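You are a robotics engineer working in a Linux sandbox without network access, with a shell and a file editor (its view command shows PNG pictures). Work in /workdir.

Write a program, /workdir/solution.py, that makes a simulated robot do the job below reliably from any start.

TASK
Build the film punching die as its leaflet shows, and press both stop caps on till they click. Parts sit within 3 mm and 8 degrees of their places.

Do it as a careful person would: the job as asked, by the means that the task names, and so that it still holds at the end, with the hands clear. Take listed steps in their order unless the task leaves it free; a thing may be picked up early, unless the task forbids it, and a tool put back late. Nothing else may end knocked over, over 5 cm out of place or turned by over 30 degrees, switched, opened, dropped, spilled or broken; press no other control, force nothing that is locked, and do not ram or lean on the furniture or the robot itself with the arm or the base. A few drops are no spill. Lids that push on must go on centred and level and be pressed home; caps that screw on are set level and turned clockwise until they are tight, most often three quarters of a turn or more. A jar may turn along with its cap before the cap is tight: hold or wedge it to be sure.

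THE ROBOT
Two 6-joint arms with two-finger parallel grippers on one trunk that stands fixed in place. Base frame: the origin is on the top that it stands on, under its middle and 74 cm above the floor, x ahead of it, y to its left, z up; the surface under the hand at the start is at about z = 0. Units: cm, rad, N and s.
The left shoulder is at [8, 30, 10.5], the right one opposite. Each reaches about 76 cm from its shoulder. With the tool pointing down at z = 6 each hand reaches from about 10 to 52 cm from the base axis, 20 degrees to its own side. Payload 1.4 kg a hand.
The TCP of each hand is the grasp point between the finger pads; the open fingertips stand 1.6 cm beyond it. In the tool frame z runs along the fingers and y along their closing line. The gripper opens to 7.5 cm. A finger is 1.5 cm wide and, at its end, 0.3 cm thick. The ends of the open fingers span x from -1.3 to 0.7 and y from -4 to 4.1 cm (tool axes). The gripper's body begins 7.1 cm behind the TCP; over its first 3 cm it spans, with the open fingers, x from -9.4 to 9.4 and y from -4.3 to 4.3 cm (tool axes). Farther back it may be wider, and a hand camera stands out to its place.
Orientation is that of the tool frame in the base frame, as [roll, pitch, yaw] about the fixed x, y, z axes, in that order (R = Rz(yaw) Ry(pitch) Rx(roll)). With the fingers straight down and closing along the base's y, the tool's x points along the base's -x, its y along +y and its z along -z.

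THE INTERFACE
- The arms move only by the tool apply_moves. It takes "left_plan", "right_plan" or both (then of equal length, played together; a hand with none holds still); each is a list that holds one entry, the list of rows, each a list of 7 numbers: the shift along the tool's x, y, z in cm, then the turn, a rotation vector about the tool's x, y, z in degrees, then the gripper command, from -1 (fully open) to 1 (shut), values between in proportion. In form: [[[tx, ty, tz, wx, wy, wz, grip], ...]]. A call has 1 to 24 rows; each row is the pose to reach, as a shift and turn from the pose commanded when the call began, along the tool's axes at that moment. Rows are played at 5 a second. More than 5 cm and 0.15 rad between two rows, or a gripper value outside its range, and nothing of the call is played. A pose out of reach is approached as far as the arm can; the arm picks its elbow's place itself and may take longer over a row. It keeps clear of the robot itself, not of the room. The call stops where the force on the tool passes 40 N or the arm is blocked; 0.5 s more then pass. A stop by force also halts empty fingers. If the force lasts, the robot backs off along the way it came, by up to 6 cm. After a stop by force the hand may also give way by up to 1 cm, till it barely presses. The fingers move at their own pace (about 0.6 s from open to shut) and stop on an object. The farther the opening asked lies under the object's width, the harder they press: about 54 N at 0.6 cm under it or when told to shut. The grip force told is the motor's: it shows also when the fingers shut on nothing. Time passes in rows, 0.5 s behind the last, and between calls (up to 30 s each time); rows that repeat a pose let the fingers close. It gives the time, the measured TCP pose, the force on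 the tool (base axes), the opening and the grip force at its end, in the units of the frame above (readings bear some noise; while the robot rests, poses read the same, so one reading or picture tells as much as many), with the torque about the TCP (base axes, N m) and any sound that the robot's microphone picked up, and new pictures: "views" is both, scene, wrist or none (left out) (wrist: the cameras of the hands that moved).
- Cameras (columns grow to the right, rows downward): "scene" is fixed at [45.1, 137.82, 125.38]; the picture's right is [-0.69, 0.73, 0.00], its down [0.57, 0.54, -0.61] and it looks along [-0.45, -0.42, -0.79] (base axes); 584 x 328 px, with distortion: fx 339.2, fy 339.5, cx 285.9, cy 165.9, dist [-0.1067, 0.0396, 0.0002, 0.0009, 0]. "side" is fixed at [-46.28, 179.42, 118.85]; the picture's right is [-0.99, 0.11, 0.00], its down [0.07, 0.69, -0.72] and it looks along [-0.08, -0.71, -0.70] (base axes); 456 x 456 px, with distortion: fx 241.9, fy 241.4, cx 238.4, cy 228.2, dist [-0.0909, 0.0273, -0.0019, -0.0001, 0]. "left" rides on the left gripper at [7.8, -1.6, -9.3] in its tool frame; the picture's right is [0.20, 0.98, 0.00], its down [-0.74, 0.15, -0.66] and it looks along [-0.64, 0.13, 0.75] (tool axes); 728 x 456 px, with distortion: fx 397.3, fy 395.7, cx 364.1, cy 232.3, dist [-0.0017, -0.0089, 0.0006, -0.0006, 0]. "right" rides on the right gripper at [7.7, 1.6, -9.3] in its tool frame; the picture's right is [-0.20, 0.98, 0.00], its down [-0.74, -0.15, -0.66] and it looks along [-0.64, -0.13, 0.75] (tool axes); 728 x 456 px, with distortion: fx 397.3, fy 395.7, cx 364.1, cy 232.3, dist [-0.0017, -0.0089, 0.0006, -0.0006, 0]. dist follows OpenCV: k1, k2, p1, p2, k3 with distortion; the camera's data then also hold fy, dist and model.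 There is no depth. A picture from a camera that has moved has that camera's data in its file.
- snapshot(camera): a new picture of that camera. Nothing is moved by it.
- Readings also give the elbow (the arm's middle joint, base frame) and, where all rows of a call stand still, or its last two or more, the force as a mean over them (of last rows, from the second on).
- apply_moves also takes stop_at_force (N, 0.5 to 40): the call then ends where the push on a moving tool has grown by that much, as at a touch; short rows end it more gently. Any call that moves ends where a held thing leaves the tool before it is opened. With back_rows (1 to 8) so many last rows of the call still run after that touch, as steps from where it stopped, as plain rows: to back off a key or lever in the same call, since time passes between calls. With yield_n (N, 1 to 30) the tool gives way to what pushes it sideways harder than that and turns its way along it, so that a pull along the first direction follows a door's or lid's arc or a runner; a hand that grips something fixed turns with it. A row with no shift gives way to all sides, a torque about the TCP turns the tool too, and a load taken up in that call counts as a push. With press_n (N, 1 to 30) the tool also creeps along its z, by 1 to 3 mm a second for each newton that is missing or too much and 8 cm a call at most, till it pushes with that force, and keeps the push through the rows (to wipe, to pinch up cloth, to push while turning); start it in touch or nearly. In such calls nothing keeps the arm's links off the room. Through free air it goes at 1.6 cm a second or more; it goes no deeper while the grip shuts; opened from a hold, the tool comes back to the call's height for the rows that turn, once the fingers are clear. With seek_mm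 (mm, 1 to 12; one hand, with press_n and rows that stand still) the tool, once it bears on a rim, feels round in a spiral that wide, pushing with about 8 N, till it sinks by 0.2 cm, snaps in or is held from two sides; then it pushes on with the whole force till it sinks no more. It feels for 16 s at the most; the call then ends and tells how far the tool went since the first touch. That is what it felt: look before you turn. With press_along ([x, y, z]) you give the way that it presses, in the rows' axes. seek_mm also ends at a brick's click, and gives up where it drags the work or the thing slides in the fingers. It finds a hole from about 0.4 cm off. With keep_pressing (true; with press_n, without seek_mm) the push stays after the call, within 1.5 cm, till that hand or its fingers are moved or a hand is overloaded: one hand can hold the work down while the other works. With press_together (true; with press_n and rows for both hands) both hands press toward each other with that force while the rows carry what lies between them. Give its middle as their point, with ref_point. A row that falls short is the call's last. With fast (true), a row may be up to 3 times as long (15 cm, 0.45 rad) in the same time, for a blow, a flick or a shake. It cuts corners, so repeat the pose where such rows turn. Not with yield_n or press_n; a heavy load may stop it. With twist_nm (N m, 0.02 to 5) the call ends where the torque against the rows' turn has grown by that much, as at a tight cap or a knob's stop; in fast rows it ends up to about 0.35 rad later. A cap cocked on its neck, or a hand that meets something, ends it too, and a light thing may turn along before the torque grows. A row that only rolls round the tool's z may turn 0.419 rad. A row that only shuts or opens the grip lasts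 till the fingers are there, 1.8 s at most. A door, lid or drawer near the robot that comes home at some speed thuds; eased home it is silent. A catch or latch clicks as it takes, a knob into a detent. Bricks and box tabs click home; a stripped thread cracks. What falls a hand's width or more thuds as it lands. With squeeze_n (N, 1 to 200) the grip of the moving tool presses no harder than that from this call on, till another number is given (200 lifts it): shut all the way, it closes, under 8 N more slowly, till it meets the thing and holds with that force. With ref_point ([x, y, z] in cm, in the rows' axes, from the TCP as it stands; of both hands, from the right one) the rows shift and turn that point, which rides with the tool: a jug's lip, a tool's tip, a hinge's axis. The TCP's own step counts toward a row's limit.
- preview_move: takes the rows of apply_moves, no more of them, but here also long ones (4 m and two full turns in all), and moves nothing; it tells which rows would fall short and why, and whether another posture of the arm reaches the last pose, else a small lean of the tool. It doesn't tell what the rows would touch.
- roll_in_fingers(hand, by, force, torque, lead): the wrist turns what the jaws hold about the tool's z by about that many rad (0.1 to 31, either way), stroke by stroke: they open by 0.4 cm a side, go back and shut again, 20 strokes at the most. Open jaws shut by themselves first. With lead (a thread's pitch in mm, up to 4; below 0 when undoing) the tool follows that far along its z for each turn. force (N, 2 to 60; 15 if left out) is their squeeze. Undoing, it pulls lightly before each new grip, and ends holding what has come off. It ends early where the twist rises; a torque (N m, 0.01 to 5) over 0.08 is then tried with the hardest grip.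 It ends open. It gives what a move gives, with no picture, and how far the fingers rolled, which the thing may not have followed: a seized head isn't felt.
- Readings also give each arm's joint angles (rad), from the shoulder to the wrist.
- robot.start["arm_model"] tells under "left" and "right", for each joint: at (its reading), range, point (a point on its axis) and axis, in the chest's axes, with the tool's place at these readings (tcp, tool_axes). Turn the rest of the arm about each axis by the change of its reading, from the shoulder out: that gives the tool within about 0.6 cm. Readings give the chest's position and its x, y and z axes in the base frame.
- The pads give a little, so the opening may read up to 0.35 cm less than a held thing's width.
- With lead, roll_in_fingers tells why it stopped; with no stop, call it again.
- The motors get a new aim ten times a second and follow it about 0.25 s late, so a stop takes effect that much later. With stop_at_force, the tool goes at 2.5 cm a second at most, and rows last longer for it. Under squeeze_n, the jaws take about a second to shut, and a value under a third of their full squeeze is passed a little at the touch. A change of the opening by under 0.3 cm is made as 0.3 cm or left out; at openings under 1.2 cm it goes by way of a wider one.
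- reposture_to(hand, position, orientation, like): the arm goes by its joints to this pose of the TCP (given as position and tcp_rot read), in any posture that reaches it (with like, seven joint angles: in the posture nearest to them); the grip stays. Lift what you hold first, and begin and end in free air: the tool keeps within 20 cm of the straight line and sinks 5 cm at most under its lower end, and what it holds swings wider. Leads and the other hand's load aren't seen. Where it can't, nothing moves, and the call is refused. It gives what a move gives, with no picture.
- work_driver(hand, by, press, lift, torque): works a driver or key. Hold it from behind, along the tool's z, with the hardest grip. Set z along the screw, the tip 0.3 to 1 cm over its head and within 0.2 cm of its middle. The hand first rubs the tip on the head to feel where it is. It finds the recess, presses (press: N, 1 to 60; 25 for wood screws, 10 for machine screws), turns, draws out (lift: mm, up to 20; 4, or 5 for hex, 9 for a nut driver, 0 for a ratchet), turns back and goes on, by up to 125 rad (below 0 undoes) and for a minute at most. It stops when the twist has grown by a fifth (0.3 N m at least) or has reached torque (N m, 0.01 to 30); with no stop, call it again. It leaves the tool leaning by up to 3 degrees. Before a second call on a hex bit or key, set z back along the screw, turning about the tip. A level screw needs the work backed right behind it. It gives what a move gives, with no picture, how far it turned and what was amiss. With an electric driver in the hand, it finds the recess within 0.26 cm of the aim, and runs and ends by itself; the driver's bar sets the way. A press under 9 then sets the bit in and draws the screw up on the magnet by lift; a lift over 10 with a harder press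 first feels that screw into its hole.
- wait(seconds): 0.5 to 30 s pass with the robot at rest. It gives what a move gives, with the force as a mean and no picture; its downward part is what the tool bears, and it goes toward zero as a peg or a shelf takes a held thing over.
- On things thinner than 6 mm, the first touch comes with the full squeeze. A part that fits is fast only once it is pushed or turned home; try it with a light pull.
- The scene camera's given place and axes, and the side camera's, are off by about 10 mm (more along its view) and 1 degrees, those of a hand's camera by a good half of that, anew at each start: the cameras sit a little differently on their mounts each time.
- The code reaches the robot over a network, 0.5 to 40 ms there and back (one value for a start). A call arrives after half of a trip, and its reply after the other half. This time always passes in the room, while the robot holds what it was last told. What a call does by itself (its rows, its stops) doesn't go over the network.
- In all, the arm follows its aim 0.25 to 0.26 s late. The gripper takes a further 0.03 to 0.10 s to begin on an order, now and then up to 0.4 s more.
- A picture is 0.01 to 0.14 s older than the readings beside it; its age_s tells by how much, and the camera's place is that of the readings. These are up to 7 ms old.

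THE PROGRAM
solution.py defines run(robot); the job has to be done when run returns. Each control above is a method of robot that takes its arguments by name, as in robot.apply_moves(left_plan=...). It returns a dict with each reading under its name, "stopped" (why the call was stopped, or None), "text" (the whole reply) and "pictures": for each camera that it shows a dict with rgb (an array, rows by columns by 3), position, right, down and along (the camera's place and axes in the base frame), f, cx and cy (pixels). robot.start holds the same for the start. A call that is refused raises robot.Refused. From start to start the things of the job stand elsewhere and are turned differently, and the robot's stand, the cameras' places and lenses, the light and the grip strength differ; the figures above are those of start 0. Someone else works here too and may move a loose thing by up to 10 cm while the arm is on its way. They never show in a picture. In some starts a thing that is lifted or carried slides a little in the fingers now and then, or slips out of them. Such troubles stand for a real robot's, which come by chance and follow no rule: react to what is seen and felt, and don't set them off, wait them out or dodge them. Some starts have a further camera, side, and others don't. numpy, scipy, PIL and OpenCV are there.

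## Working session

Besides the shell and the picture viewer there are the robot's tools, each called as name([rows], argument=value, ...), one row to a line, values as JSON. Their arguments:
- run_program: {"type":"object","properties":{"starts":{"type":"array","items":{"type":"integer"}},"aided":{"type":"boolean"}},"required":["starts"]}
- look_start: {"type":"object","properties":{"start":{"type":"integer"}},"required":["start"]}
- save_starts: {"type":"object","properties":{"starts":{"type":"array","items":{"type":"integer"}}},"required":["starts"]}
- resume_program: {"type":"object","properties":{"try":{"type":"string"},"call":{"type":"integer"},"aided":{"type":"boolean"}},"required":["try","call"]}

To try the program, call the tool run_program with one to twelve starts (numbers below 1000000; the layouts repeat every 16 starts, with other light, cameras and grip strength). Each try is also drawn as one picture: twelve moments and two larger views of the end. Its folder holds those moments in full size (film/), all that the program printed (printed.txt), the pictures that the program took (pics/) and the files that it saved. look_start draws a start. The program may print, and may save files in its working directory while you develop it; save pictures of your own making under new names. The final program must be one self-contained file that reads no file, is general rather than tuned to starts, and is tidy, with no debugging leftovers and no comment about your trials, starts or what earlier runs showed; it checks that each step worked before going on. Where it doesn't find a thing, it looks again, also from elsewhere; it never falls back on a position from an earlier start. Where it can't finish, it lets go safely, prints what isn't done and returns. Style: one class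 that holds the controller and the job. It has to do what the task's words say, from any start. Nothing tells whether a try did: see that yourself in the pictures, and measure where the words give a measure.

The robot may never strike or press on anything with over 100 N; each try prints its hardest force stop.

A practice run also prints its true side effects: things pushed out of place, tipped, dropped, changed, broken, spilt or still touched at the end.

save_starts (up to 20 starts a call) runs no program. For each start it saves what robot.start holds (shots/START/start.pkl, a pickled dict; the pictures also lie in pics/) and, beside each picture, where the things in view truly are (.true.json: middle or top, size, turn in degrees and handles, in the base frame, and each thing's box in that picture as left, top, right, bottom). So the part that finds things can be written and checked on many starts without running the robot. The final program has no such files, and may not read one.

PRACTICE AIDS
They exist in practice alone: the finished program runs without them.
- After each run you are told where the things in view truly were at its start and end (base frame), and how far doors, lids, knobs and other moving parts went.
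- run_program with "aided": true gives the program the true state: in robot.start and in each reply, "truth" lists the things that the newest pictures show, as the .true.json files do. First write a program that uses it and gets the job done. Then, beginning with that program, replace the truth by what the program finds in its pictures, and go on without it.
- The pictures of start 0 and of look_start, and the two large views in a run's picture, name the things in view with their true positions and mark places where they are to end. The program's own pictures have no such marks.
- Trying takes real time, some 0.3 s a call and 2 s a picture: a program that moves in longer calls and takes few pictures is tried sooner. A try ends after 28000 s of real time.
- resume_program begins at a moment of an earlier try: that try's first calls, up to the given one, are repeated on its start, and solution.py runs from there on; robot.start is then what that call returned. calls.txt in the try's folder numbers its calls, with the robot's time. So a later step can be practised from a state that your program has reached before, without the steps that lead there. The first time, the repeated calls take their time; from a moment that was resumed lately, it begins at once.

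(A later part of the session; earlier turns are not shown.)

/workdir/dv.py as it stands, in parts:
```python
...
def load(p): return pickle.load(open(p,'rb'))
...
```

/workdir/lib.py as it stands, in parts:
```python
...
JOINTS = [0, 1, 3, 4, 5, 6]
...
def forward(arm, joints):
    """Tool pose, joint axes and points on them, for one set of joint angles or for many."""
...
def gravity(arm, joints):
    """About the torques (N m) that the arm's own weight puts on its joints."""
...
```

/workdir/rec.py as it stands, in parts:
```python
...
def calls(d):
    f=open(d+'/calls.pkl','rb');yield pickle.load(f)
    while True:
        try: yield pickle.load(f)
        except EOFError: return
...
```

```bash
cd /workdir; cat src/c_vision.py; cat dbg.py; cat stub.py; cat lg; cat rp.py; cat t25.py; ls runs | tail -30
```

```text
# ---------------------------------------------------------------- fitting edges

PEAKS = 4


def new_view(picture):
    """A picture without its lens distortion."""
    lens = np.array([(picture["f"], 0, picture["cx"]), (0, picture.get("fy", picture["f"]), picture["cy"]), (0, 0, 1)])
    maps = cv2.initUndistortRectifyMap(lens, np.array(picture.get("dist", np.zeros(5)), float), None, lens, picture["rgb"].shape[1::-1], cv2.CV_32FC1)
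    axes = Rotation.from_matrix(np.array([picture["right"], picture["down"], picture["along"]]).T).as_matrix()
    return Bag(rgb=cv2.remap(picture["rgb"].astype(np.float32), *maps, cv2.INTER_CUBIC, borderMode=cv2.BORDER_REPLICATE), lens=lens,
               given=frame(axes, picture["position"]))


def project(view, camera, points):
    """Pixels of points, and whether they are in the picture."""
    local = (points - camera[:3, 3]) @ camera[:3, :3] @ view.lens.T
    pixels = local[..., :2] / np.maximum(local[..., 2:], 1e-3)
    return pixels, (local[..., 2] > 1) & (pixels > 4).all(-1) & (pixels < np.array(view.rgb.shape[1::-1]) - 5).all(-1)


def sample(image, pixels, how=cv2.INTER_LINEAR):
    return cv2.remap(image, pixels.astype(np.float32), None, how, borderMode=cv2.BORDER_REPLICATE)


def in_sight(view, camera, points, blockers, owners=()):
    """Which points a camera sees past the blockers and past the shapes that the points belong to."""
    seen = project(view, camera, points)[1]
    for shapes, margin in ((blockers, 0.06), (owners, -0.02)):
        for shape, pose in shapes:
            seen[seen] = ~hidden(shape, pose, camera[:3, 3], points[seen], margin)
    return seen


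def edge_profiles(view, camera, movers, blockers, origin, reach):
    """For each edge sample in sight: how a twist about origin shifts it across its edge, and the
    places and strengths of the picture's clearest edges along that line."""
    points, ways = [], []
    for shape, pose in movers:
        local = edge_samples(shape, carry(inv(pose), camera[:3, 3]))
        points.append(carry(pose, local[0]))
        ways.append(local[1] @ pose[:3, :3].T)
    points, ways = np.vstack(points), np.vstack(ways)
    seen = in_sight(view, camera, points, blockers, movers)
    points, ways = points[seen], ways[seen]
    steps = np.arange(-2 * reach - 4, 2 * reach + 5) * 0.5
    if not len(points):
        return np.zeros((0, 6)), np.zeros((0, PEAKS)), np.zeros((0, PEAKS))
    pixels = project(view, camera, points)[0]
    slopes = np.stack([(project(view, camera, points + 0.01 * axis)[0] - pixels) / 0.01 for axis in np.eye(3)], -1)
    along = unit((slopes @ ways[:, :, None])[..., 0])
    across = np.c_[-along[:, 1], along[:, 0]]
    pull = (across[:, None] @ slopes)[:, 0]
    jacobian = np.c_[pull @ origin[:3, :3], np.cross(points - origin[:3, 3], pull) @ origin[:3, :3]]
    colour = sum(sample(view.rgb, (pixels + k * along)[:, None] + steps[:, None] * across[:, None], cv2.INTER_CUBIC) for k in (-1, 0, 1)) / 3
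    slope = norm(colour[:, 4:] - colour[:, :-4] + colour[:, 3:-1] - colour[:, 1:-3]) / 3
    before, here, after = slope[:, :-2], slope[:, 1:-1], slope[:, 2:]
    contrast = here / (0.02 * norm(colour[:, 3:-3]) + 2.5)
    strength = np.where((here >= before) & (here > after), np.clip(np.log(contrast + 1e-3) / 2 + 0.25, 0, 1), 0)
    place = steps[3:-3] + 0.25 * np.clip((before - after) / np.minimum(before - 2 * here + after, -1e-6), -1, 1)
    best = np.argsort(-strength, 1)[:, :PEAKS]
    return jacobian, np.take_along_axis(place, best, 1), np.take_along_axis(strength, best, 1)


def fit(sights, origin, spread, seed=0):
    """Moves shapes together till their edges lie on those of the pictures.

    sights are (view, camera pose, movers, blockers), the last two lists of (shape, pose); spread is how far
    the movers may be off (six standard deviations about origin). Gives the move, the twist x that it
    is, its information matrix, the count of edge samples and the share of them that found an edge.
    """
    random = np.random.default_rng(seed)
    prior = np.diag(1 / np.square(spread))
    x = np.zeros(6)

    def measure(reach):
        move = origin @ untwist(x) @ inv(origin)
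        rows = [edge_profiles(view, camera, [(shape, move @ pose) for shape, pose in movers], blockers, move @ origin, reach)
                for view, camera, movers, blockers in sights]
        return [np.vstack(part) for part in zip(*rows)]

    def settle(starts, widths):
        """Runs all starts downhill at once on the edges found, and gives the best."""
        pairs = (jacobian[:, :, None] * jacobian[:, None]).reshape(-1, 36)
        for width in widths:
            miss = place - (starts @ jacobian.T)[..., None]
            match = strength * np.exp(-0.5 * np.square(miss / width))
            weight = match / (match.sum(-1, keepdims=True) + 0.15) / max(0.5, width) ** 2
            info = (weight.sum(-1) @ pairs).reshape(-1, 6, 6)
            slope = (weight * miss).sum(-1) @ jacobian - (x + starts) @ prior
            starts = starts + np.linalg.solve(info + prior, slope[..., None])[..., 0]
        match = np.sqrt(strength) * np.exp(-0.5 * np.square((place - (starts @ jacobian.T)[..., None]) / 0.7))
        best = (match.max(-1).sum(-1) - 0.5 * np.square((x + starts) / spread).sum(-1)).argmax()
        return starts[best], info[best], np.minimum(1.4 * match[best].max(-1), 1).mean()

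    failed = Bag(move=np.eye(4), x=np.zeros(6), info=np.zeros((6, 6)), count=0, share=0.0)
    jacobian = measure(2)[0]
    if len(jacobian) < 12:
        return failed
    scale = np.clip(np.sqrt(np.mean(np.square(jacobian * spread).sum(1))), 1, 25)
    for scale in (scale, max(1, scale / 3), 0):
        jacobian, place, strength = measure(int(2.5 * scale) + 4)
        if len(jacobian) < 12:
            return failed
        starts = np.zeros((60 if scale else 1, 6))
        if scale:
            cover = inv(prior + jacobian.T @ jacobian / (len(jacobian) * (1.5 * scale) ** 2))
            starts[1:] = random.standard_normal((len(starts) - 1, 6)) @ np.linalg.cholesky(cover).T
        step, info, share = settle(starts, np.geomspace(max(1.0, 0.45 * scale), 0.7, 7))
        x = x + step
    return Bag(move=origin @ untwist(x) @ inv(origin), x=x, info=info, count=len(place), share=share)


# ---------------------------------------------------------------- finding things by their colour

COLOURS = ("bench", "pale", "dark", "yellow", "red", "other")


def bench_colour(views):
    logs = np.log(np.concatenate([cv2.blur(view.rgb, (3, 3))[:200:4, ::4].reshape(-1, 3) for view in views]).clip(0) + 8)
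    blue = (logs[:, 2] - logs[:, 0] > 0.25) & (logs[:, 2] - logs[:, 1] > 0.05)
    return np.median(logs[blue] if blue.any() else logs, 0)


def colour_labels(view, bench, blockers):
    """For each pixel 1 + its index in COLOURS, or 0 where the blockers (in the camera's frame) hide it."""
    logs = np.log(np.maximum(cv2.GaussianBlur(view.rgb, (0, 0), 0.8), 0) + 8) - bench.astype(np.float32)
    red, green, blue = np.moveaxis(logs, -1, 0)
    warm, light = red - blue, logs.mean(-1)
    plain = (np.abs(warm) < 0.1) & (np.abs(light) < 0.6)
    light -= np.median(light[plain]) if plain.mean() > 0.05 else 0
    labels = np.select([red - green > 0.9, (warm > 1.1) & (green - blue > 0.55), (light < -1.1) | (light < -0.33) & (warm > 0.12),
                        (warm > 0.25) & (red - green > 0.08), (warm < 0.25) & (green - blue < 0.14)], [5, 4, 3, 2, 1], 6).astype(np.uint8)
    rows, columns = np.mgrid[0:labels.shape[0]:4, 0:labels.shape[1]:4] + 1.5
    rays = 13 * np.c_[columns.ravel(), rows.ravel(), np.ones(rows.size)] @ inv(view.lens).T
    mask = np.any([hidden(shape, pose, np.zeros(3), 1.3 * rays) for shape, pose in blockers], 0).reshape(rows.shape).astype(np.uint8)
    labels[cv2.resize(cv2.dilate(mask, None), labels.shape[::-1], interpolation=cv2.INTER_NEAREST) > 0] = 0
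    return labels


def new_grid(low, high, cell):
    return Bag(low=np.array(low, float), cell=cell, size=tuple(int(n) for n in np.subtract(high, low) / cell))


def from_above(view, camera, image, grid, z):
    """An image of a view laid onto a grid at height z (rows along y, columns along x)."""
    back = inv(camera)
    plane = np.array([(grid.cell, 0, grid.low[0]), (0, grid.cell, grid.low[1]), (0, 0, z), (0, 0, 1)])
    warp = view.lens @ back[:3] @ plane
    out = cv2.warpPerspective(image, warp, grid.size, flags=cv2.INTER_LINEAR | cv2.WARP_INVERSE_MAP)
    depth = warp[2, 0] * np.arange(grid.size[0]) + warp[2, 1] * np.arange(grid.size[1])[:, None] + warp[2, 2]
    out[(depth < 1) | (depth > 60)] = 0
    return out


def colour_map(sights, colour, grid, z, glare=0.0):
    """From 1, where all views that see a cell show this colour, to -1; 0 where none sees it.
    Glare makes any colour pale, so pale may be given a part of a vote."""
    worth = np.zeros((len(COLOURS) + 1, 2), np.float32)
    worth[1:, 1], worth[COLOURS.index("pale") + 1, 0], worth[COLOURS.index(colour) + 1, 0] = 1, glare, 1
    total = sum(from_above(view, camera, worth[view.labels], grid, z) for view, camera in sights)
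    return (2 * total[..., 0] - total[..., 1]) / np.maximum(total[..., 1], 1)


def find_outline(chart, grid, outline, turns, most=4, least=0.9):
    """Where an outline covers a patch of a colour map and no more: (score up to 2, x, y, yaw), best first."""
    radius = norm(outline).max()
    half = int((radius + 1) / grid.cell) + 1
    rim = cv2.getStructuringElement(cv2.MORPH_ELLIPSE, (2 * max(2, int(0.5 / grid.cell)) + 1,) * 2)
    span = np.pi / 2 if turns == 4 else np.pi
    yaws = np.linspace(0, span, int(span * min(radius / 0.2, 10)), endpoint=False) if turns else [0.0]
    best, angle = np.full(chart.shape, -2, np.float32), np.zeros(chart.shape)
    for yaw in yaws:
        inside = np.zeros((2 * half + 1,) * 2, np.uint8)
        corners = outline @ flat(0, 0, yaw)[:2, :2].T / grid.cell
        corners -= 0.4 * unit(corners)
        cv2.fillConvexPoly(inside, np.rint((corners + half) * 16).astype(np.int32), 1, shift=4)
        ring = cv2.dilate(inside, rim) - inside
        score = cv2.filter2D(chart, -1, inside / inside.sum() - ring / ring.sum(), borderType=cv2.BORDER_CONSTANT)
        angle[score > best] = yaw
        best = np.maximum(best, score)
    found = []
    while len(found) < most and best.max() > least:
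        row, column = np.unravel_index(best.argmax(), best.shape)
        found.append((best[row, column], *(grid.low + grid.cell * np.array([column, row])), angle[row, column]))
        cv2.circle(best, (int(column), int(row)), int(0.8 * radius / grid.cell) + 2, -2, -1)
    return found


def news_in(view, old):
    """Two layers: how much each pixel both stands out from what is round it and differs from an older view
    from the same station, and whether both views see past the hand there."""
    plane, size = np.eye(4)[:, [0, 1, 3]], view.labels.shape[::-1]
    warp = old.lens @ inv(old.camera)[:3] @ plane @ inv(view.lens @ inv(view.camera)[:3] @ plane)
    now, then = (np.log(np.maximum(cv2.GaussianBlur(v.rgb, (0, 0), 1.0), 0) + 8) for v in (view, old))
    then = cv2.warpPerspective(then, warp, size, flags=cv2.INTER_LINEAR | cv2.WARP_INVERSE_MAP, borderMode=cv2.BORDER_REPLICATE)
    valid = (view.labels > 0) & (cv2.warpPerspective(old.labels, warp, size, flags=cv2.INTER_NEAREST | cv2.WARP_INVERSE_MAP) > 0)
    then += np.median((now - then)[valid], 0)
    new = np.maximum(now - cv2.dilate(then, np.ones((5, 5))), cv2.erode(then, np.ones((5, 5))) - now).max(-1)
    odd = np.abs(now - cv2.medianBlur((40 * now).astype(np.uint8), 41) / 40).max(-1)
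    return np.dstack([np.clip(10 * np.minimum(new, odd) - 0.7, 0, 1) * valid, valid]).astype(np.float32)


def paint(grid, image, outline, pose, value):
    corners = carry(pose, np.c_[outline, np.zeros(len(outline))])[:, :2]
    cv2.fillConvexPoly(image, np.rint((corners - grid.low) / grid.cell).astype(np.int32), value)
"""dev hooks: logging, overlays, checkpoints"""
import sys,os,pickle,time; sys.path.insert(0,'/workdir')
from lib import *
import lib
from rec import *
np.set_printoptions(precision=2,suppress=True,linewidth=200)
LOG=[None];ROB=[None];T0=time.time()
def log(*a):
    if LOG[0] is None: LOG[0]=open('log.txt','w')
    print('[%d]'%ROB[0].n,*a,file=LOG[0],flush=True)
class Abort(BaseException): pass
NSET=[0,4]
def draw(view,cam,movers,blockers=[],scale=2,gamma=.8,im=None,col=(0,255,0)):
    if im is None:
        im=cv2.resize(np.ascontiguousarray(view.rgb[...,::-1]).clip(0,255).astype('u1'),None,fx=scale,fy=scale,interpolation=cv2.INTER_CUBIC)
        im=(255*(im/255.)**gamma).astype('u1')
    for sh,M in movers:
        P=carry(M,edge_samples(sh,carry(inv(M),cam[:3,3]))[0]);P=P[in_sight(view,cam,P,blockers,movers)]
        for p in project(view,cam,P)[0]: cv2.circle(im,tuple(np.round(((p+.5)*scale-.5)*16).astype(int)),12,col,-1,cv2.LINE_AA,4)
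    return im
def tw(x): return '(%.2f %.2f %.2f|%.1f %.1f %.1f)'%(*x[:3],*(x[3:]/DEG))
SHOW=[False];OV={}
_fit=lib.fit
def fit(sights,origin,spread,seed=0):
    f=_fit(sights,origin,spread,seed)
    if SHOW[0] and len(sights)==1:
        v,cam,mv,bl=sights[0];name=[k for k,K in KINDS.items() if K.shape is mv[0][0]]
        log('   fit',*name,tw(f.x),'%.2f/%d'%(f.share,f.count))
        n=ROB[0].n;im=OV.get(n);OV.clear();OV[n]=draw(v,cam,[(s,f.move@M) for s,M in mv],bl,im=im,col=(0,255,0) if im is None else (0,0,255))
        os.makedirs('ov',exist_ok=True);cv2.imwrite('ov/%04d.jpg'%n,OV[n],[1,92])
    return f
lib.fit=fit
def quiet(name):
    g=getattr(DieBuilder,name)
    def w(s,*a,**k):
        o=SHOW[0];SHOW[0]=False
        try: return g(s,*a,**k)
        finally: SHOW[0]=o
    setattr(DieBuilder,name,w)
for n in('survey','find_parts','measure_marks','candidates'): quiet(n)
_read=DieBuilder.read
SKIP=('left_','right_','chest','time_s','left joints','right joints','stops so far')
def read(s,r):
    _read(s,r)
    for l in r.get('text','').split('\n'):
        if l and not l.startswith(SKIP) and ROB[0] is not None: log('   >>',l.split('; the commanded')[0].replace('the force on the tool changed by as much as was asked','force'))
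DieBuilder.read=read
def checkpoint(B,name):
    r=B.robot;B.robot=None;rep=B.reply;B.reply=None;pickle.dump((ROB[0].n,B),open(f'ck_{name}.pkl','wb'));B.robot=r;B.reply=rep;log('CHECKPOINT',name)
def begin(robot,ck=None):
    robot=ROB[0]=Recorder(robot);SHOW[0]=True
    if ck is None: return DieBuilder(robot)
    robot.n,B=pickle.load(open(ck,'rb'));B.robot=robot
    for t in B.things: t.kind=KINDS[t.name]
    return B
TN={'dowel':'steel dowel','die plate':'black die plate','guide plate':'brass guide plate','spring':'yellow die spring','top plate':'red top plate','cap':'black stop cap'}
TRUTH=[None]
_look=DieBuilder.look
def look(s,arm):
    v=_look(s,arm);v.truth=TRUTH[0]=ROB[0].last.get('truth') if hasattr(ROB[0],'last') else None;return v
DieBuilder.look=look
def true_of(name,near=None):
    name=KINDS[name].part;c=[t for t in TRUTH[0] or [] if t['name']==TN.get(name,name)]
    if not c: return None
    return min(c,key=lambda t:norm(np.array(t['centre'][:2])-near[:2])) if near is not None else c[0]
def ts(name,near):
    t=true_of(name,near)
    return '' if t is None else 'TRUE %s yaw %s tilt %s'%(t['centre'],t.get('yaw'),t.get('tilt'))
def wrap(name,before=None,after=None):
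    g=getattr(DieBuilder,name,None)
    if g is None: return
    def w(s,*a,**k):
        if before: before(s,*a,**k)
        try: r=g(s,*a,**k)
        except Setback as e:
            if not hasattr(e,'told'):
                e.told=1;log('SETBACK',e);NSET[0]+=1
                if NSET[0]>=NSET[1]: raise Abort()
            raise
        if after: after(s,r,*a,**k)
        return r
    setattr(DieBuilder,name,w)
def _inst(s,name,seat,rise):
    SHOW[0]=True
    k=[i for i,st in enumerate(STEPS) if st[1] is seat][0];checkpoint(s,k);log('STEP',k,name,'t=%.0f real %.0f'%(ROB[0].time,time.time()-T0))
wrap('install',_inst)
def _plan(s,p,th,*a):
    if p is None: return log('PLAN none')
    g=GRASPS[th.name].poses[p.grasp]
    log('PLAN',th.name,th.pose[:2,3],p.arm.hand,'cost %.1f'%p.cost,'pitch %.2f'%-np.arcsin(g[2,0]),'grasp',p.grasp,p.regrasp,'STAGE %s %s'%(p.place.spot[:2,3],p.place.then) if p.place.spot is not None else '')
wrap('plan',None,_plan)
def _hold(s,arm): return tw(twist(arm.hold@GRASPS[arm.held.name].poses[arm.grasp]))
wrap('pick',None,lambda s,r,th,p:log('PICKED width %.2f'%p.arm.width,'hold',_hold(s,p.arm)))
wrap('press',None,lambda s,r,arm,tool,f,*a:log('  press',f,'dz %.2f'%(s.tool(arm)[2,3]-tool[2,3]),'F',arm.force))
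wrap('offset',None,lambda s,r,v,goal,*a:log('  offset',r,'hold',_hold(s,s.arms[v.hand]),ts(s.arms[v.hand].held.name,(v.tool@s.arms[v.hand].hold)[:3,3])))
wrap('enter',None,lambda s,r,*a:log('ENTERED'))
wrap('height_over_seat',None,lambda s,r,arm,th:log('HEIGHT',th.name,r if r is None else round(r,2),ts(th.name,th.pose[:3,3])))
wrap('search',lambda s,*a:log('SEARCH',*a))
wrap('put_aside',lambda s,*a:log('PUT ASIDE'))
wrap('set_down',lambda s,*a:log('SET DOWN'))
wrap('tamp',lambda s,*a:log('TAMP'));wrap('seat');wrap('come_down');wrap('go_up')
wrap('find_parts',None,lambda s,r,v,*a:log('THINGS',[(t.name,t.state,t.pose[:2,3].round(1).tolist()) for t in s.things if not a or t.state=='loose' and t is s.things[-1]]))
def _id(s,r,name,place):
    SHOW[0]=True;t=s.things[-1];log('IDENTIFIED',place,*((t.name,t.pose[:2,3],'%.0f'%(yaw_of(t.pose)/DEG)) if r else ('nothing',)),ts(name,place))
wrap('identify',lambda s,*a:SHOW.__setitem__(0,False),_id)
wrap('find_changes',None,lambda s,r,v:log('CHANGES',r))

def go(robot,ck=None,first=0,most=4):
    NSET[1]=most;B=begin(robot,ck)
    if ck:
        B.take_stock=lambda:None;lib.STEPS=STEPS[first:]
    try: B.build()
    except Abort: print('aborted')
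    log('END t=%.0f real %.0f'%(ROB[0].time,time.time()-T0))
CASES=[]
def true_pose(B,name,near):
    """true pose of a part in the program's frame (upright parts: place only), by way of the base"""
    off=OFF[int(os.getcwd().split('start')[-1].split('_')[0])%16];real=flat(27.5,40.5+off)
    t=true_of(name,carry(real@inv(B.base.pose),near))
    return None if t is None else (carry(B.base.pose@inv(real),t['centre']),t)
OFF=[0,-30,-10,-30,-40,0,-20,-40,-40,-40,-10,-30,-10,-30,-40,-30]
def case(kind,B,v,**k):
    CASES.append(dict(kind=kind,n=ROB[0].n,hand=v.hand,mount=B.arms[v.hand].mount,tool=v.tool,opening=v.opening,joints=v.joints,**k))
def _c_off(s,r,v,goal,*a):
    A=s.arms[v.hand];case('hold',s,v,name=A.held.name,first=A.first,hold=A.hold,grasp=GRASPS[A.held.name].poses[A.grasp],true=true_pose(s,A.held.name,(v.tool@A.hold)[:3,3]),off=r)
wrap('offset',None,_c_off)
def _c_see(s,v):
    A=s.arms[v.hand]
    if getattr(A,'first_of',None) is not A.width or not hasattr(A,'first'): A.first,A.first_of=A.taken,A.width
wrap('see_hold',_c_see)
LASTV=[None]
wrap('look',None,lambda s,v,arm:LASTV.__setitem__(0,v))
def _c_h(s,r,arm,th):
    case('seated',s,LASTV[0],name=th.name,pose=th.pose,true=true_pose(s,th.name,th.pose[:3,3]),things=[(t.name,t.pose) for t in s.things if t is not th and t.state not in('lost','held')],r=r)
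wrap('height_over_seat',None,_c_h)
_go=go
def go(*a,**k):
    try: _go(*a,**k)
    finally: pickle.dump(CASES,open('cases.pkl','wb'))
import sys; sys.path.insert(0,'/workdir')
from dbg import *
def run(robot):
    go(robot,most=4)
#!/bin/bash
# lg RUN [pattern to drop]
grep -v -E "   fit|>> stopped.*: force|CHECKPOINT${2:+|$2}" runs/$1*/log.txt -h | cut -c1-${W:-170}
"""replay a run from a checkpoint up to a call; gives the builder and the last view"""
import sys,pickle,glob; from lib import *; import lib
from rec import *
np.set_printoptions(precision=2,suppress=True,linewidth=200)
OFF=[0,-30,-10,-30,-40,0,-20,-40,-40,-40,-10,-30,-10,-30,-40,-30]
class Stop(BaseException): pass
def until(d,step,method,count=1,mod=lib):
    n,B=pickle.load(open(f'{d}/ck_{step}.pkl','rb'))
    for t in B.things: t.kind=KINDS[t.name]
    R=Replay(d)
    for _ in range(n): next(R.it)
    R.n=n;B.robot=R;got=[]
    g=getattr(B,method)
    def w(*a,**k):
        got.append(a)
        if len(got)>=count: raise Stop()
        return g(*a,**k)
    setattr(B,method,w)
    try: B.install(*STEPS[step])
    except Stop: pass
    delattr(B,method)
    return B,got[-1]
def truth_at(d,n):
    for i,c in enumerate(calls(d)):
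        if i==n: return c[2].get('truth')
import sys,glob;from rec import *
from lib import *
np.set_printoptions(precision=2,suppress=True,linewidth=220)
d=glob.glob('runs/'+sys.argv[1]+'*')[0];a,b=map(int,sys.argv[2].split('-'))
for i,c in enumerate(calls(d)):
    if a<=i<=b and c[0]=='apply_moves':
        h='left' if 'left_plan' in c[1] else 'right';r=c[2];rows=np.array(c[1][h+'_plan'][0])
        print(i,len(rows),rows[-1],{k:v for k,v in c[1].items() if k not in(h+'_plan','views')},'->',np.array(r[h+'_position']),np.array(r[h+'_tcp_rot']),np.array(r[h+'_ft_force']),'t',r['time_s'],'w',r[h+'_gripper_width'])
        for l in r['text'].split('\n'):
            if l and not l.startswith(('left_','right_','chest','time_s','left joints','right joints','stops so far')): print('      ',l[:260])
    if i>b: break
026_start9
027_start0
027_start1
027_start2
027_start3
028_start0
028_start1
028_start2
028_start3
029_start0
030_start208
030_start209
030_start210
030_start211
030_start212
030_start213
030_start214
030_start215
031_start211
031_start216
031_start217
031_start218
031_start219
031_start220
031_start221
031_start222
031_start223
031_start224
031_start226
031_start230
```

```bash
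cd /workdir; W=190 ./lg 031_start230 | tail -75
```

```text
[592]   offset [-0.05 -0.01  3.32] hold (0.15 0.05 -0.13|-0.0 0.3 -0.1) TRUE [27.4, 20.8, 9.7] yaw -90.0 tilt 0
[596]   offset [-0.14 -0.21  2.98] hold (0.15 0.05 -0.13|-0.0 0.3 -0.1) TRUE [27.3, 20.9, 9.4] yaw -90.0 tilt 0
[600]   offset [ 0.01 -0.02  3.07] hold (0.15 0.05 -0.13|-0.0 0.3 -0.1) TRUE [27.4, 20.7, 9.4] yaw -90.0 tilt 0
[602]   press 10 dz 0.06 F [-2.9  0.9 -1.1]
[603]   offset [-0.14 -0.09  2.65] hold (0.17 0.05 -0.13|-0.0 0.4 -0.0) TRUE [27.4, 20.9, 9.1] yaw -90.0 tilt 1
[607]   offset [0.13 0.06 3.3 ] hold (0.17 0.05 -0.13|-0.0 0.4 -0.0) TRUE [27.5, 20.6, 9.7] yaw -90.0 tilt 1
[611]   offset [ 0.08 -0.16  2.93] hold (0.17 0.05 -0.13|-0.0 0.4 -0.0) TRUE [27.3, 20.7, 9.3] yaw -90.0 tilt 1
[613]   offset [ 0.15 -0.03  2.98] hold (0.17 0.05 -0.13|-0.0 0.4 0.0) TRUE [27.4, 20.6, 9.4] yaw -90.0 tilt 0
[615]   press 10 dz -2.41 F [0.4 0.3 0.2]
[616]   offset [0.4  0.12 0.42] hold (0.17 0.06 -0.11|-0.0 0.3 0.1) TRUE [27.5, 20.5, 6.6] yaw -90.0 tilt 0
[616] ENTERED
[619]   press 10 dz 0.42 F [-1.5  0.5 -0.4]
[620]   offset [0.26 0.09 0.45] hold (0.17 0.06 -0.12|-0.0 0.3 0.1) TRUE [27.5, 20.5, 6.6] yaw -90.0 tilt 0
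[623] HEIGHT top plate 0.55 TRUE [27.5, 20.5, 6.6] yaw -90.0 tilt 0
[623] TAMP
[632]   press 15 dz 0.54 F [-3.2  0.7  0.1]
[635] HEIGHT top plate 0.1 TRUE [27.5, 20.5, 6.6] yaw -90.0 tilt 0
[637] STEP 10 cap t=845 real 780
[639] PLAN cap [38.91 24.89] left cost 3.1 pitch 0.00 grasp 48 16 
[649]   press 9 dz -0.12 F [-0.2 -0.4  0.4]
[657] PICKED width 1.88 hold (0.12 -0.00 -0.01|-0.0 0.3 -0.0)
[660]   offset [ 0.04 -0.08  2.48] hold (0.11 0.06 -0.01|-0.0 0.3 0.0) TRUE [27.5, 28.3, 10.6] yaw 3.0 tilt 0
[664]   offset [-0.07 -0.03  1.74] hold (0.12 0.06 -0.01|-0.0 0.3 0.0) TRUE [27.4, 28.3, 9.9] yaw 3.0 tilt 0
[668]   offset [-0.1   0.09  1.34] hold (0.11 0.06 -0.01|-0.0 0.3 0.0) TRUE [27.4, 28.5, 9.5] yaw 4.0 tilt 0
[672]   offset [0.08 0.06 1.47] hold (0.12 0.06 -0.01|-0.0 0.3 0.0) TRUE [27.6, 28.4, 9.6] yaw 3.0 tilt 0
[675]   press 10 dz -0.89 F [-0.6 -0.6  1.2]
[676]   offset [-0.03 -0.09  0.15] hold (0.12 0.06 -0.01|-0.0 0.3 0.0) TRUE [27.5, 28.3, 8.3] yaw 3.0 tilt 1
[676] ENTERED
[677]    >> heard: snap
[678]   press 20 dz -0.00 F [-2.4  1.2 -0.4]
[679]   offset [ 0.03 -0.06  0.01] hold (0.11 0.06 -0.01|-0.0 0.4 0.0) TRUE [27.5, 28.3, 8.2] yaw 3.0 tilt 0
[682] HEIGHT cap 0.02 TRUE [27.5, 28.3, 8.2] yaw 3.0 tilt 0
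[684] STEP 11 cap t=907 real 829
[689] PLAN cap [47.62 -7.96] left cost 8.4 pitch -0.55 grasp 46 118 
[697]    >> the left forearm leant on something, up to 5 N
[698]    >> the left forearm leant on something, up to 5 N
[701]    >> the left forearm leant on something, up to 7 N
[702]   press 9 dz 0.11 F [11.3 -4.1 -0.2]
[711] PICKED width 1.91 hold (0.33 -0.00 0.03|0.0 0.1 -0.0)
[715]   offset [0.15 0.15 2.2 ] hold (0.34 0.07 0.04|0.0 0.1 0.0) TRUE [27.6, 12.9, 10.4] yaw 122.0 tilt 1
[719]   offset [ 0.06 -0.02  1.74] hold (0.34 0.07 0.04|0.0 0.1 0.0) TRUE [27.5, 12.7, 9.9] yaw 122.0 tilt 1
[723]   offset [ 0.   -0.12  1.44] hold (0.35 0.07 0.04|0.0 0.1 0.0) TRUE [27.5, 12.6, 9.6] yaw 121.0 tilt 1
[727]   offset [ 0.07 -0.12  1.58] hold (0.35 0.07 0.04|0.0 0.1 0.0) TRUE [27.5, 12.6, 9.8] yaw 122.0 tilt 0
[729]   press 10 dz -1.04 F [-0.5  0.1 -0.8]
[730]   offset [ 0.08 -0.05  0.09] hold (0.35 0.07 0.04|-0.0 0.1 -0.0) TRUE [27.5, 12.7, 8.3] yaw 121.0 tilt 0
[730] ENTERED
[731]   press 20 dz 0.04 F [-2.1  1.5 -0.2]
[732]   offset [ 0.12 -0.02  0.1 ] hold (0.35 0.07 0.04|-0.0 -0.0 -0.0) TRUE [27.5, 12.7, 8.3] yaw 121.0 tilt 0
[733]    >> heard: snap
[734]    >> heard: pop
[734]   press 30 dz -0.17 F [-1.   0.6  0.2]
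[735]   offset [0.23 0.06 0.02] hold (0.32 0.08 0.02|-0.0 -0.0 -0.0) TRUE [27.5, 12.7, 8.3] yaw 119.0 tilt 0
[736]    >> stopped in row 14 (left hand): the force on the tool passed its limit at 46 N (the readings are from after the stop)
[736]   press 39 dz -0.24 F [-0.5  2.2  2.2]
[737]   offset [ 0.31  0.08 -0.02] hold (0.31 0.08 0.01|-0.0 0.0 -0.0) TRUE [27.5, 12.7, 8.3] yaw 119.0 tilt 1
[741] HEIGHT cap 0.09 TRUE [27.5, 12.7, 8.3] yaw 121.0 tilt 0
[741] TAMP
[746]    >> stopped in row 22 (left hand): the force on the tool passed its limit at 48 N (the readings are from after the stop)
[749]   press 39 dz -5.77 F [3.2 3.9 3.1]
[753] HEIGHT cap 0.21 TRUE [27.5, 12.7, 8.3] yaw 108.0 tilt 0
[753] TAMP
[760]   press 39 dz -1.83 F [3.  2.1 3.1]
[763] HEIGHT cap None TRUE [27.5, 12.8, 8.3] yaw 76.0 tilt 6
[766] SETBACK the cap is not on its seat
[766] SEARCH cap 0
[776] CHANGES [array([54.3 , 47.14,  0.  ]), array([31.23, 12.74,  2.23]), array([32.08, 22.16,  2.23]), array([31.39, 27.26,  2.23]), array([28.79,  6.94,  0.  ])]
[783] IDENTIFIED [54.3  47.14  0.  ] lying cap [55.43 47.44] 89 TRUE [27.5, 12.7, 8.3] yaw 74.0 tilt 0
[787] PLAN lying cap [55.43 47.44] left cost 15.2 pitch -0.35 grasp 10 10 STAGE [20.   50.39] lying cap
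[792] SETBACK the lying cap is not where it was seen
[794] SEARCH cap 1
[824] CHANGES [array([25.63, 12.29,  2.2 ]), array([31.59, 27.6 ,  2.2 ]), array([30.84, 11.78,  2.2 ])]
[829] IDENTIFIED [25.63 12.29  2.2 ] upturned cap [27.67 12.34] 0 TRUE [27.5, 12.7, 8.3] yaw 74.0 tilt 0
[831] PLAN upturned cap [27.67 12.34] left cost 10.2 pitch -0.62 grasp 89 5 STAGE [40.78 39.94] lying cap
[835] SETBACK the upturned cap is not where it was seen
[835] END t=1182 real 1098
```

```bash
cd /workdir; python3 t25.py 031_start230 722-760 | cut -c1-260
```

```text
722 2 [ 0.04  0.03  0.02 -0.18 -0.06  0.16  1.  ] {'stop_at_force': 15} -> [27.46 13.14 10.6 ] [-3.1  -0.53  0.5 ] [-0.5 -0.9  0.6] t 960.2 w 1.91
724 2 [ 0.07 -0.11 -0.02  0.02  0.21 -0.53  1.  ] {'stop_at_force': 15} -> [27.35 13.24 10.48] [-3.1  -0.54  0.51] [ 0.7 -1.2 -1.2] t 961.2 w 1.91
725 2 [ 0.18  0.03 -0.11  0.21  0.01  0.02  1.  ] {'stop_at_force': 15} -> [27.39 13.36 10.51] [-3.1  -0.54  0.51] [-0.2  0.1 -0.6] t 962.1 w 1.91
726 2 [ 0.08  0.11 -0.13 -0.07  0.17 -0.18  1.  ] {'stop_at_force': 15} -> [27.49 13.13 10.74] [-3.1  -0.54  0.51] [ 0.1  1.2 -0.7] t 963.0 w 1.91
728 21 [-2.05  0.    3.42  0.2   0.01  0.2   1.  ] {'stop_at_force': 10} -> [27.47 13.23  9.22] [-3.11 -0.55  0.51] [-0.7  0.7 -0.2] t 966.7 w 1.91
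       stopped in row 15 (left hand): the force on the tool changed by as much as was asked; the commanded pose now lies on the row's line, as far along as the tool got
729 14 [-1.31  0.01  2.08  0.66 -0.45  0.11  1.  ] {'stop_at_force': 10} -> [27.48 13.21  9.22] [-3.11 -0.56  0.51] [-0.5  0.1 -0.8] t 968.8 w 1.91
       stopped in row 8 (left hand): the force on the tool changed by as much as was asked; the commanded pose now lies on the row's line, as far along as the tool got
731 23 [-3.23  0.08  5.15  0.58 -1.12 -0.22  1.  ] {'stop_at_force': 20} -> [27.47 13.21  9.2 ] [-3.11 -0.59  0.5 ] [-2.1  1.5 -0.2] t 971.8 w 1.91
       stopped in row 12 (left hand): the force on the tool changed by as much as was asked; the commanded pose now lies on the row's line, as far along as the tool got
733 23 [-4.76  0.14  7.12  0.93 -2.72 -0.72  1.  ] {'stop_at_force': 30} -> [27.48 13.2   8.91] [-3.11 -0.66  0.46] [ 0.5  2.6 -0.5] t 975.1 w 1.91
       heard: snap
       stopped in row 13 (left hand): the force on the tool changed by as much as was asked; the commanded pose now lies on the row's line, as far along as the tool got
734 23 [-5.13  0.08  6.5   2.33 -7.19 -2.28  1.  ] {'stop_at_force': 30} -> [27.46 13.19  9.02] [-3.1  -0.7   0.44] [-1.   0.6  0.2] t 978.1 w 1.91
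       heard: pop
       stopped in row 13 (left hand): the force on the tool changed by as much as was asked; the commanded pose now lies on the row's line, as far along as the tool got
736 23 [-6.89  0.23  8.12  2.36 -9.61 -3.16  1.  ] {'stop_at_force': 39} -> [27.5  13.22  8.97] [-3.08 -0.76  0.41] [-0.5  2.2  2.2] t 981.4 w 1.91
       stopped in row 14 (left hand): the force on the tool passed its limit at 46 N (the readings are from after the stop); the commanded pose is now the measured one
738 4 [ 0.   -0.    0.   -0.   -0.    0.    0.28] {} -> [27.53 13.25  8.89] [-3.09 -0.76  0.42] [-2.   1.4  2.5] t 983.1 w 2.71
739 6 [ 1.56 -0.1  -1.58  0.2  -0.14 -0.46  0.28] {} -> [27.46 13.25 10.38] [-3.08 -0.75  0.42] [ 0.2 -3.2 -0.1] t 984.8 w 2.71
740 2 [ 0.33  0.01 -0.26 -0.63  0.69 -0.05  0.28] {} -> [27.51 13.3  10.59] [-3.09 -0.75  0.43] [-0.7 -0.4 -0.6] t 985.7 w 2.71
742 4 [ 0.63  0.14 -1.04 -0.02  0.02 -0.    0.28] {'stop_at_force': 15} -> [27.53 13.14 11.86] [-3.08 -0.75  0.42] [ 0.3  1.1 -1.6] t 987.1 w 2.71
743 2 [-0.23  0.06 -0.09 -0.25 -0.   -0.3   0.28] {'stop_at_force': 15} -> [27.36 12.99 11.98] [-3.09 -0.75  0.43] [ 0.3 -0.5  0.2] t 988.0 w 2.71
744 4 [ 0. -0.  0.  0. -0. -0.  1.] {} -> [27.35 12.97 12.  ] [-3.1  -0.74  0.43] [ 1.6 -1.2 -0.2] t 989.9 w 0.0
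745 3 [-0.65  0.01  0.68  0.48  0.15  0.22  1.  ] {'stop_at_force': 15} -> [27.28 13.02 11.09] [-3.08 -0.75  0.43] [-0.3  1.8  1.3] t 991.0 w 0.0
746 23 [-8.06  0.48  8.3  -0.25 -0.07  0.1   1.  ] {'stop_at_force': 39} -> [29.28 11.3   5.05] [ 3.08 -0.96  0.46] [-0.4  1.3  1. ] t 996.1 w 0.0
       stopped in row 22 (left hand): the force on the tool passed its limit at 48 N (the readings are from after the stop); the commanded pose is now the measured one
747 24 [ -5.09  -2.58   2.26   5.1  -11.94   1.3    1.  ] {'stop_at_force': 39} -> [29.06 11.56  4.15] [ 3.11 -0.91  0.45] [-1.5 -1.6 24.2] t 1001.4 w 0.0
748 1 [ 0.  0. -0. -0.  0.  0.  1.] {'stop_at_force': 39} -> [29.07 11.52  4.16] [ 3.1  -0.91  0.45] [-1.  -1.2 24. ] t 1002.1 w 0.0
749 4 [ 3.87  1.96 -2.89 -4.29  9.35 -1.16  1.  ] {} -> [29.15 11.27  4.48] [ 3.09 -0.92  0.46] [3.2 3.9 3.1] t 1003.4 w 0.0
750 6 [ 1.73  0.32 -1.38 -0.57  0.41 -0.14  1.  ] {} -> [28.87 11.33  5.7 ] [ 3.09 -0.9   0.46] [ 1.6 -4.  -3.4] t 1005.1 w 0.0
751 2 [ 0.36  0.18  0.01 -0.32  0.97  0.21  1.  ] {} -> [28.97 11.34  5.78] [ 3.09 -0.9   0.46] [-0.3  0.  -1.2] t 1006.0 w 0.0
752 4 [ 0.    0.    0.   -0.    0.   -0.   -0.07] {} -> [29.52  9.6   6.24] [ 2.98 -0.89  0.54] [ 2.9 -4.6  0.2] t 1007.5 w 3.96
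754 15 [ 3.89 -3.86 -3.9  -0.16  0.31  0.   -0.07] {'stop_at_force': 15} -> [26.83 14.51 11.37] [ 3.1  -0.91  0.44] [-1.8 -1.4 -0.3] t 1011.1 w 3.99
755 4 [-0.05  1.41 -0.38 -2.74 -0.42 -3.58 -0.07] {'stop_at_force': 15} -> [27.08 13.46 11.7 ] [ 2.98 -0.9   0.55] [-0.7  0.7  0.1] t 1012.5 w 3.99
756 4 [-0.  0.  0. -0.  0.  0.  1.] {} -> [27.14 13.32 11.77] [ 2.98 -0.9   0.55] [-0.6  1.1  0.7] t 1014.8 w 0.0
757 3 [-0.81  0.12  0.41 -0.52 -0.61  0.31  1.  ] {'stop_at_force': 15} -> [27.12 13.   11.19] [ 2.96 -0.9   0.55] [-0.5  0.   0.7] t 1015.9 w 0.0
758 2 [-0.24 -0.1   0.17  0.09 -0.14  0.56  1.  ] {'stop_at_force': 15} -> [27.06 13.09 10.83] [ 2.97 -0.89  0.54] [ 1.2 -0.8  1.1] t 1016.8 w 0.0
759 22 [-9.02 -1.28  6.86  0.08  0.01  0.27  1.  ] {'stop_at_force': 39} -> [28.6 11.8  7.8] [ 2.59 -1.25  0.85] [-3.2  0.7 23.9] t 1022.1 w 0.0
760 6 [ 6.84  2.47 -4.15 -5.51 20.72 -1.64  1.  ] {} -> [28.49 11.56  8.41] [ 2.52 -1.24  0.92] [3.  2.1 3.1] t 1023.9 w 0.0
```

```bash
cd /workdir; cat > t26.py <<'E'
import sys,glob;from rec import *
from lib import *
import pickle
np.set_printoptions(precision=2,suppress=True,linewidth=220)
d=glob.glob('runs/'+sys.argv[1]+'*')[0];a,b=map(int,sys.argv[2].split('-'))
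n,B=pickle.load(open(d+'/ck_0.pkl','rb'))
for i,c in enumerate(calls(d)):
    if a<=i<=b and c[0]=='apply_moves':
        h='left' if 'left_plan' in c[1] else 'right';r=c[2];arm=B.arms[h]
        q=np.array(r[h+'_joint angles'])[JOINTS];T,ax,P=forward(arm,q+arm.errors[:6]+arm.errors[6:12]*gravity(arm,q))
        print(i,'q',q,'M',r[h+'_moment'],'pts',P[2:].round(0).tolist(),T[:3,3],'leant' in r['text'])
    if i>b:break
print(arm.points,arm.axes,arm.low,arm.high)
t=[c[2].get('truth') for i,c in enumerate(calls(d)) if c[0]=='snapshot' and i<80]
seen={}
for x in t:
    for y in x or []: seen[y['name']]=y
for k,y in seen.items(): print(k,y['centre'],y.get('size'))
E
python3 t26.py 031_start230 695-704; python3 t26.py 031_start230 728-740 | head -10 | cut -c1-80
```

```text
695 q [0.5  1.08 0.7  1.23 1.03 1.86] M [-0.05, -0.06, 0.07] pts [[28.0, 17.0, 22.0], [50.0, 5.0, 23.0], [54.0, 2.0, 16.0], [51.0, 2.0, 12.0]] [47.68 -7.68  3.24] False
697 q [0.5  1.08 0.74 1.19 1.04 1.86] M [-0.06, -0.12, 0.02] pts [[28.0, 17.0, 22.0], [50.0, 5.0, 22.0], [55.0, 2.0, 15.0], [51.0, 2.0, 11.0]] [47.97 -7.64  2.28] True
698 q [0.49 1.08 0.77 1.18 1.04 1.86] M [-0.07, -0.05, -0.04] pts [[28.0, 17.0, 22.0], [50.0, 5.0, 21.0], [55.0, 3.0, 14.0], [51.0, 3.0, 11.0]] [47.83 -7.25  1.54] True
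699 q [0.5  1.08 0.77 1.18 1.04 1.86] M [-0.01, -0.04, 0.02] pts [[28.0, 17.0, 22.0], [50.0, 5.0, 21.0], [55.0, 3.0, 14.0], [51.0, 3.0, 11.0]] [47.81 -7.37  1.68] False
700 q [0.5  1.08 0.76 1.18 1.04 1.86] M [0.0, 0.0, 0.02] pts [[28.0, 17.0, 22.0], [50.0, 5.0, 21.0], [55.0, 3.0, 14.0], [51.0, 3.0, 11.0]] [47.81 -7.36  1.68] False
701 q [0.49 1.07 0.88 1.04 0.95 1.86] M [0.13, 0.16, -0.07] pts [[28.0, 18.0, 22.0], [50.0, 5.0, 19.0], [55.0, 3.0, 12.0], [51.0, 3.0, 9.0]] [47.69 -8.04  0.53] True
702 q [0.48 1.07 0.88 1.04 0.94 1.86] M [0.07, 0.1, 0.04] pts [[28.0, 18.0, 22.0], [50.0, 6.0, 19.0], [55.0, 3.0, 12.0], [51.0, 3.0, 9.0]] [47.7  -7.94  0.85] False
703 q [0.48 1.07 0.88 1.06 0.94 1.86] M [-0.01, -0.02, 0.03] pts [[28.0, 18.0, 22.0], [50.0, 6.0, 19.0], [55.0, 3.0, 12.0], [51.0, 3.0, 9.0]] [47.58 -7.75  0.97] False
704 q [0.49 1.07 0.8  1.15 1.03 1.87] M [-0.05, -0.02, -0.05] pts [[28.0, 17.0, 22.0], [50.0, 5.0, 21.0], [55.0, 3.0, 14.0], [51.0, 3.0, 10.0]] [47.86 -7.37  1.47] False
[[ 5.99 29.98  6.42]
 [ 7.99 29.96 10.51]
 [19.23 29.88 34.4 ]
 [44.42 29.68 35.65]
 [48.2  29.65 28.16]
 [44.17 29.67 24.72]] [[ 0.    0.   -1.  ]
 [ 0.01  1.    0.  ]
 [ 0.01  1.    0.  ]
 [ 0.01  1.    0.  ]
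 [ 1.   -0.01 -0.02]
 [ 0.02  0.    1.  ]] [-2.58 -1.54  0.03 -1.54  0.03 -2.06] [3.02 2.06 3.05 1.54 3.11 2.06]
728 q [ 1.13  0.02  2.13  1.07  2.11 -1.47] M [-0.02, -0.05, 0.0] pts [[7.0, 27.
729 q [ 1.14  0.02  2.13  1.07  2.12 -1.46] M [0.01, -0.06, -0.01] pts [[7.0, 27
731 q [ 1.15  0.03  2.15  1.06  2.15 -1.46] M [0.07, -0.1, -0.03] pts [[7.0, 27.
733 q [ 1.19  0.04  2.19  1.01  2.23 -1.45] M [0.09, 0.12, 0.0] pts [[7.0, 27.0,
734 q [ 1.2   0.04  2.2   1.01  2.26 -1.44] M [0.13, -0.07, -0.06] pts [[7.0, 27
736 q [ 1.23  0.06  2.23  0.99  2.32 -1.43] M [0.04, 0.1, 0.0] pts [[7.0, 26.0, 
738 q [ 1.22  0.07  2.23  0.99  2.32 -1.42] M [0.06, -0.02, 0.01] pts [[7.0, 26.
739 q [ 1.22  0.04  2.18  1.07  2.31 -1.42] M [0.01, -0.06, -0.05] pts [[7.0, 27
740 q [ 1.22  0.03  2.17  1.07  2.31 -1.42] M [-0.04, 0.0, 0.02] pts [[7.0, 27.0
[[ 5.99 29.98  6.42]Traceback (most recent call last):
  File "/workdir/t26.py", line 14, in <module>
    t=[c[2].get('truth') for i,c in enumerate(calls(d)) if c[0]=='snapshot' and i<80]
                                                           ~^^^
KeyError: 0
Traceback (most recent call last):
  File "/workdir/t26.py", line 14, in <module>
    t=[c[2].get('truth') for i,c in enumerate(calls(d)) if c[0]=='snapshot' and i<80]
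                                                           ~^^^
KeyError: 0
```

```bash
cd /workdir; ls runs/031_start230 runs/031_start230/film | head -50; grep -l "leant" runs/0[23]*/log.txt; grep -h "leant" runs/0[23]*/log.txt | sort | uniq -c | head -20
```

```text
runs/031_start230:
calls.pkl
calls.txt
cases.pkl
ck_0.pkl
ck_1.pkl
ck_10.pkl
ck_11.pkl
ck_2.pkl
ck_3.pkl
ck_4.pkl
ck_5.pkl
ck_6.pkl
ck_7.pkl
ck_8.pkl
ck_9.pkl
film
film.png
log.txt
ov
pics
printed.txt
solution.py

runs/031_start230/film:
00_0s.png
01_48s.png
02_90s.png
03_129s.png
04_185s.png
05_265s.png
06_419s.png
07_579s.png
08_756s.png
09_885s.png
10_1034s.png
11_1182s.png
runs/025_start21/log.txt
runs/031_start230/log.txt
      1 [160]    >> the left forearm leant on something, up to 4 N
      1 [161]    >> the left forearm leant on something, up to 4 N
      1 [162]    >> the left forearm leant on something, up to 14 N
      1 [163]    >> the left forearm leant on something, up to 24 N
      1 [164]    >> the left forearm leant on something, up to 13 N
      1 [165]    >> the left forearm leant on something, up to 13 N
      1 [697]    >> the left forearm leant on something, up to 5 N
      1 [698]    >> the left forearm leant on something, up to 5 N
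      1 [701]    >> the left forearm leant on something, up to 7 N
```

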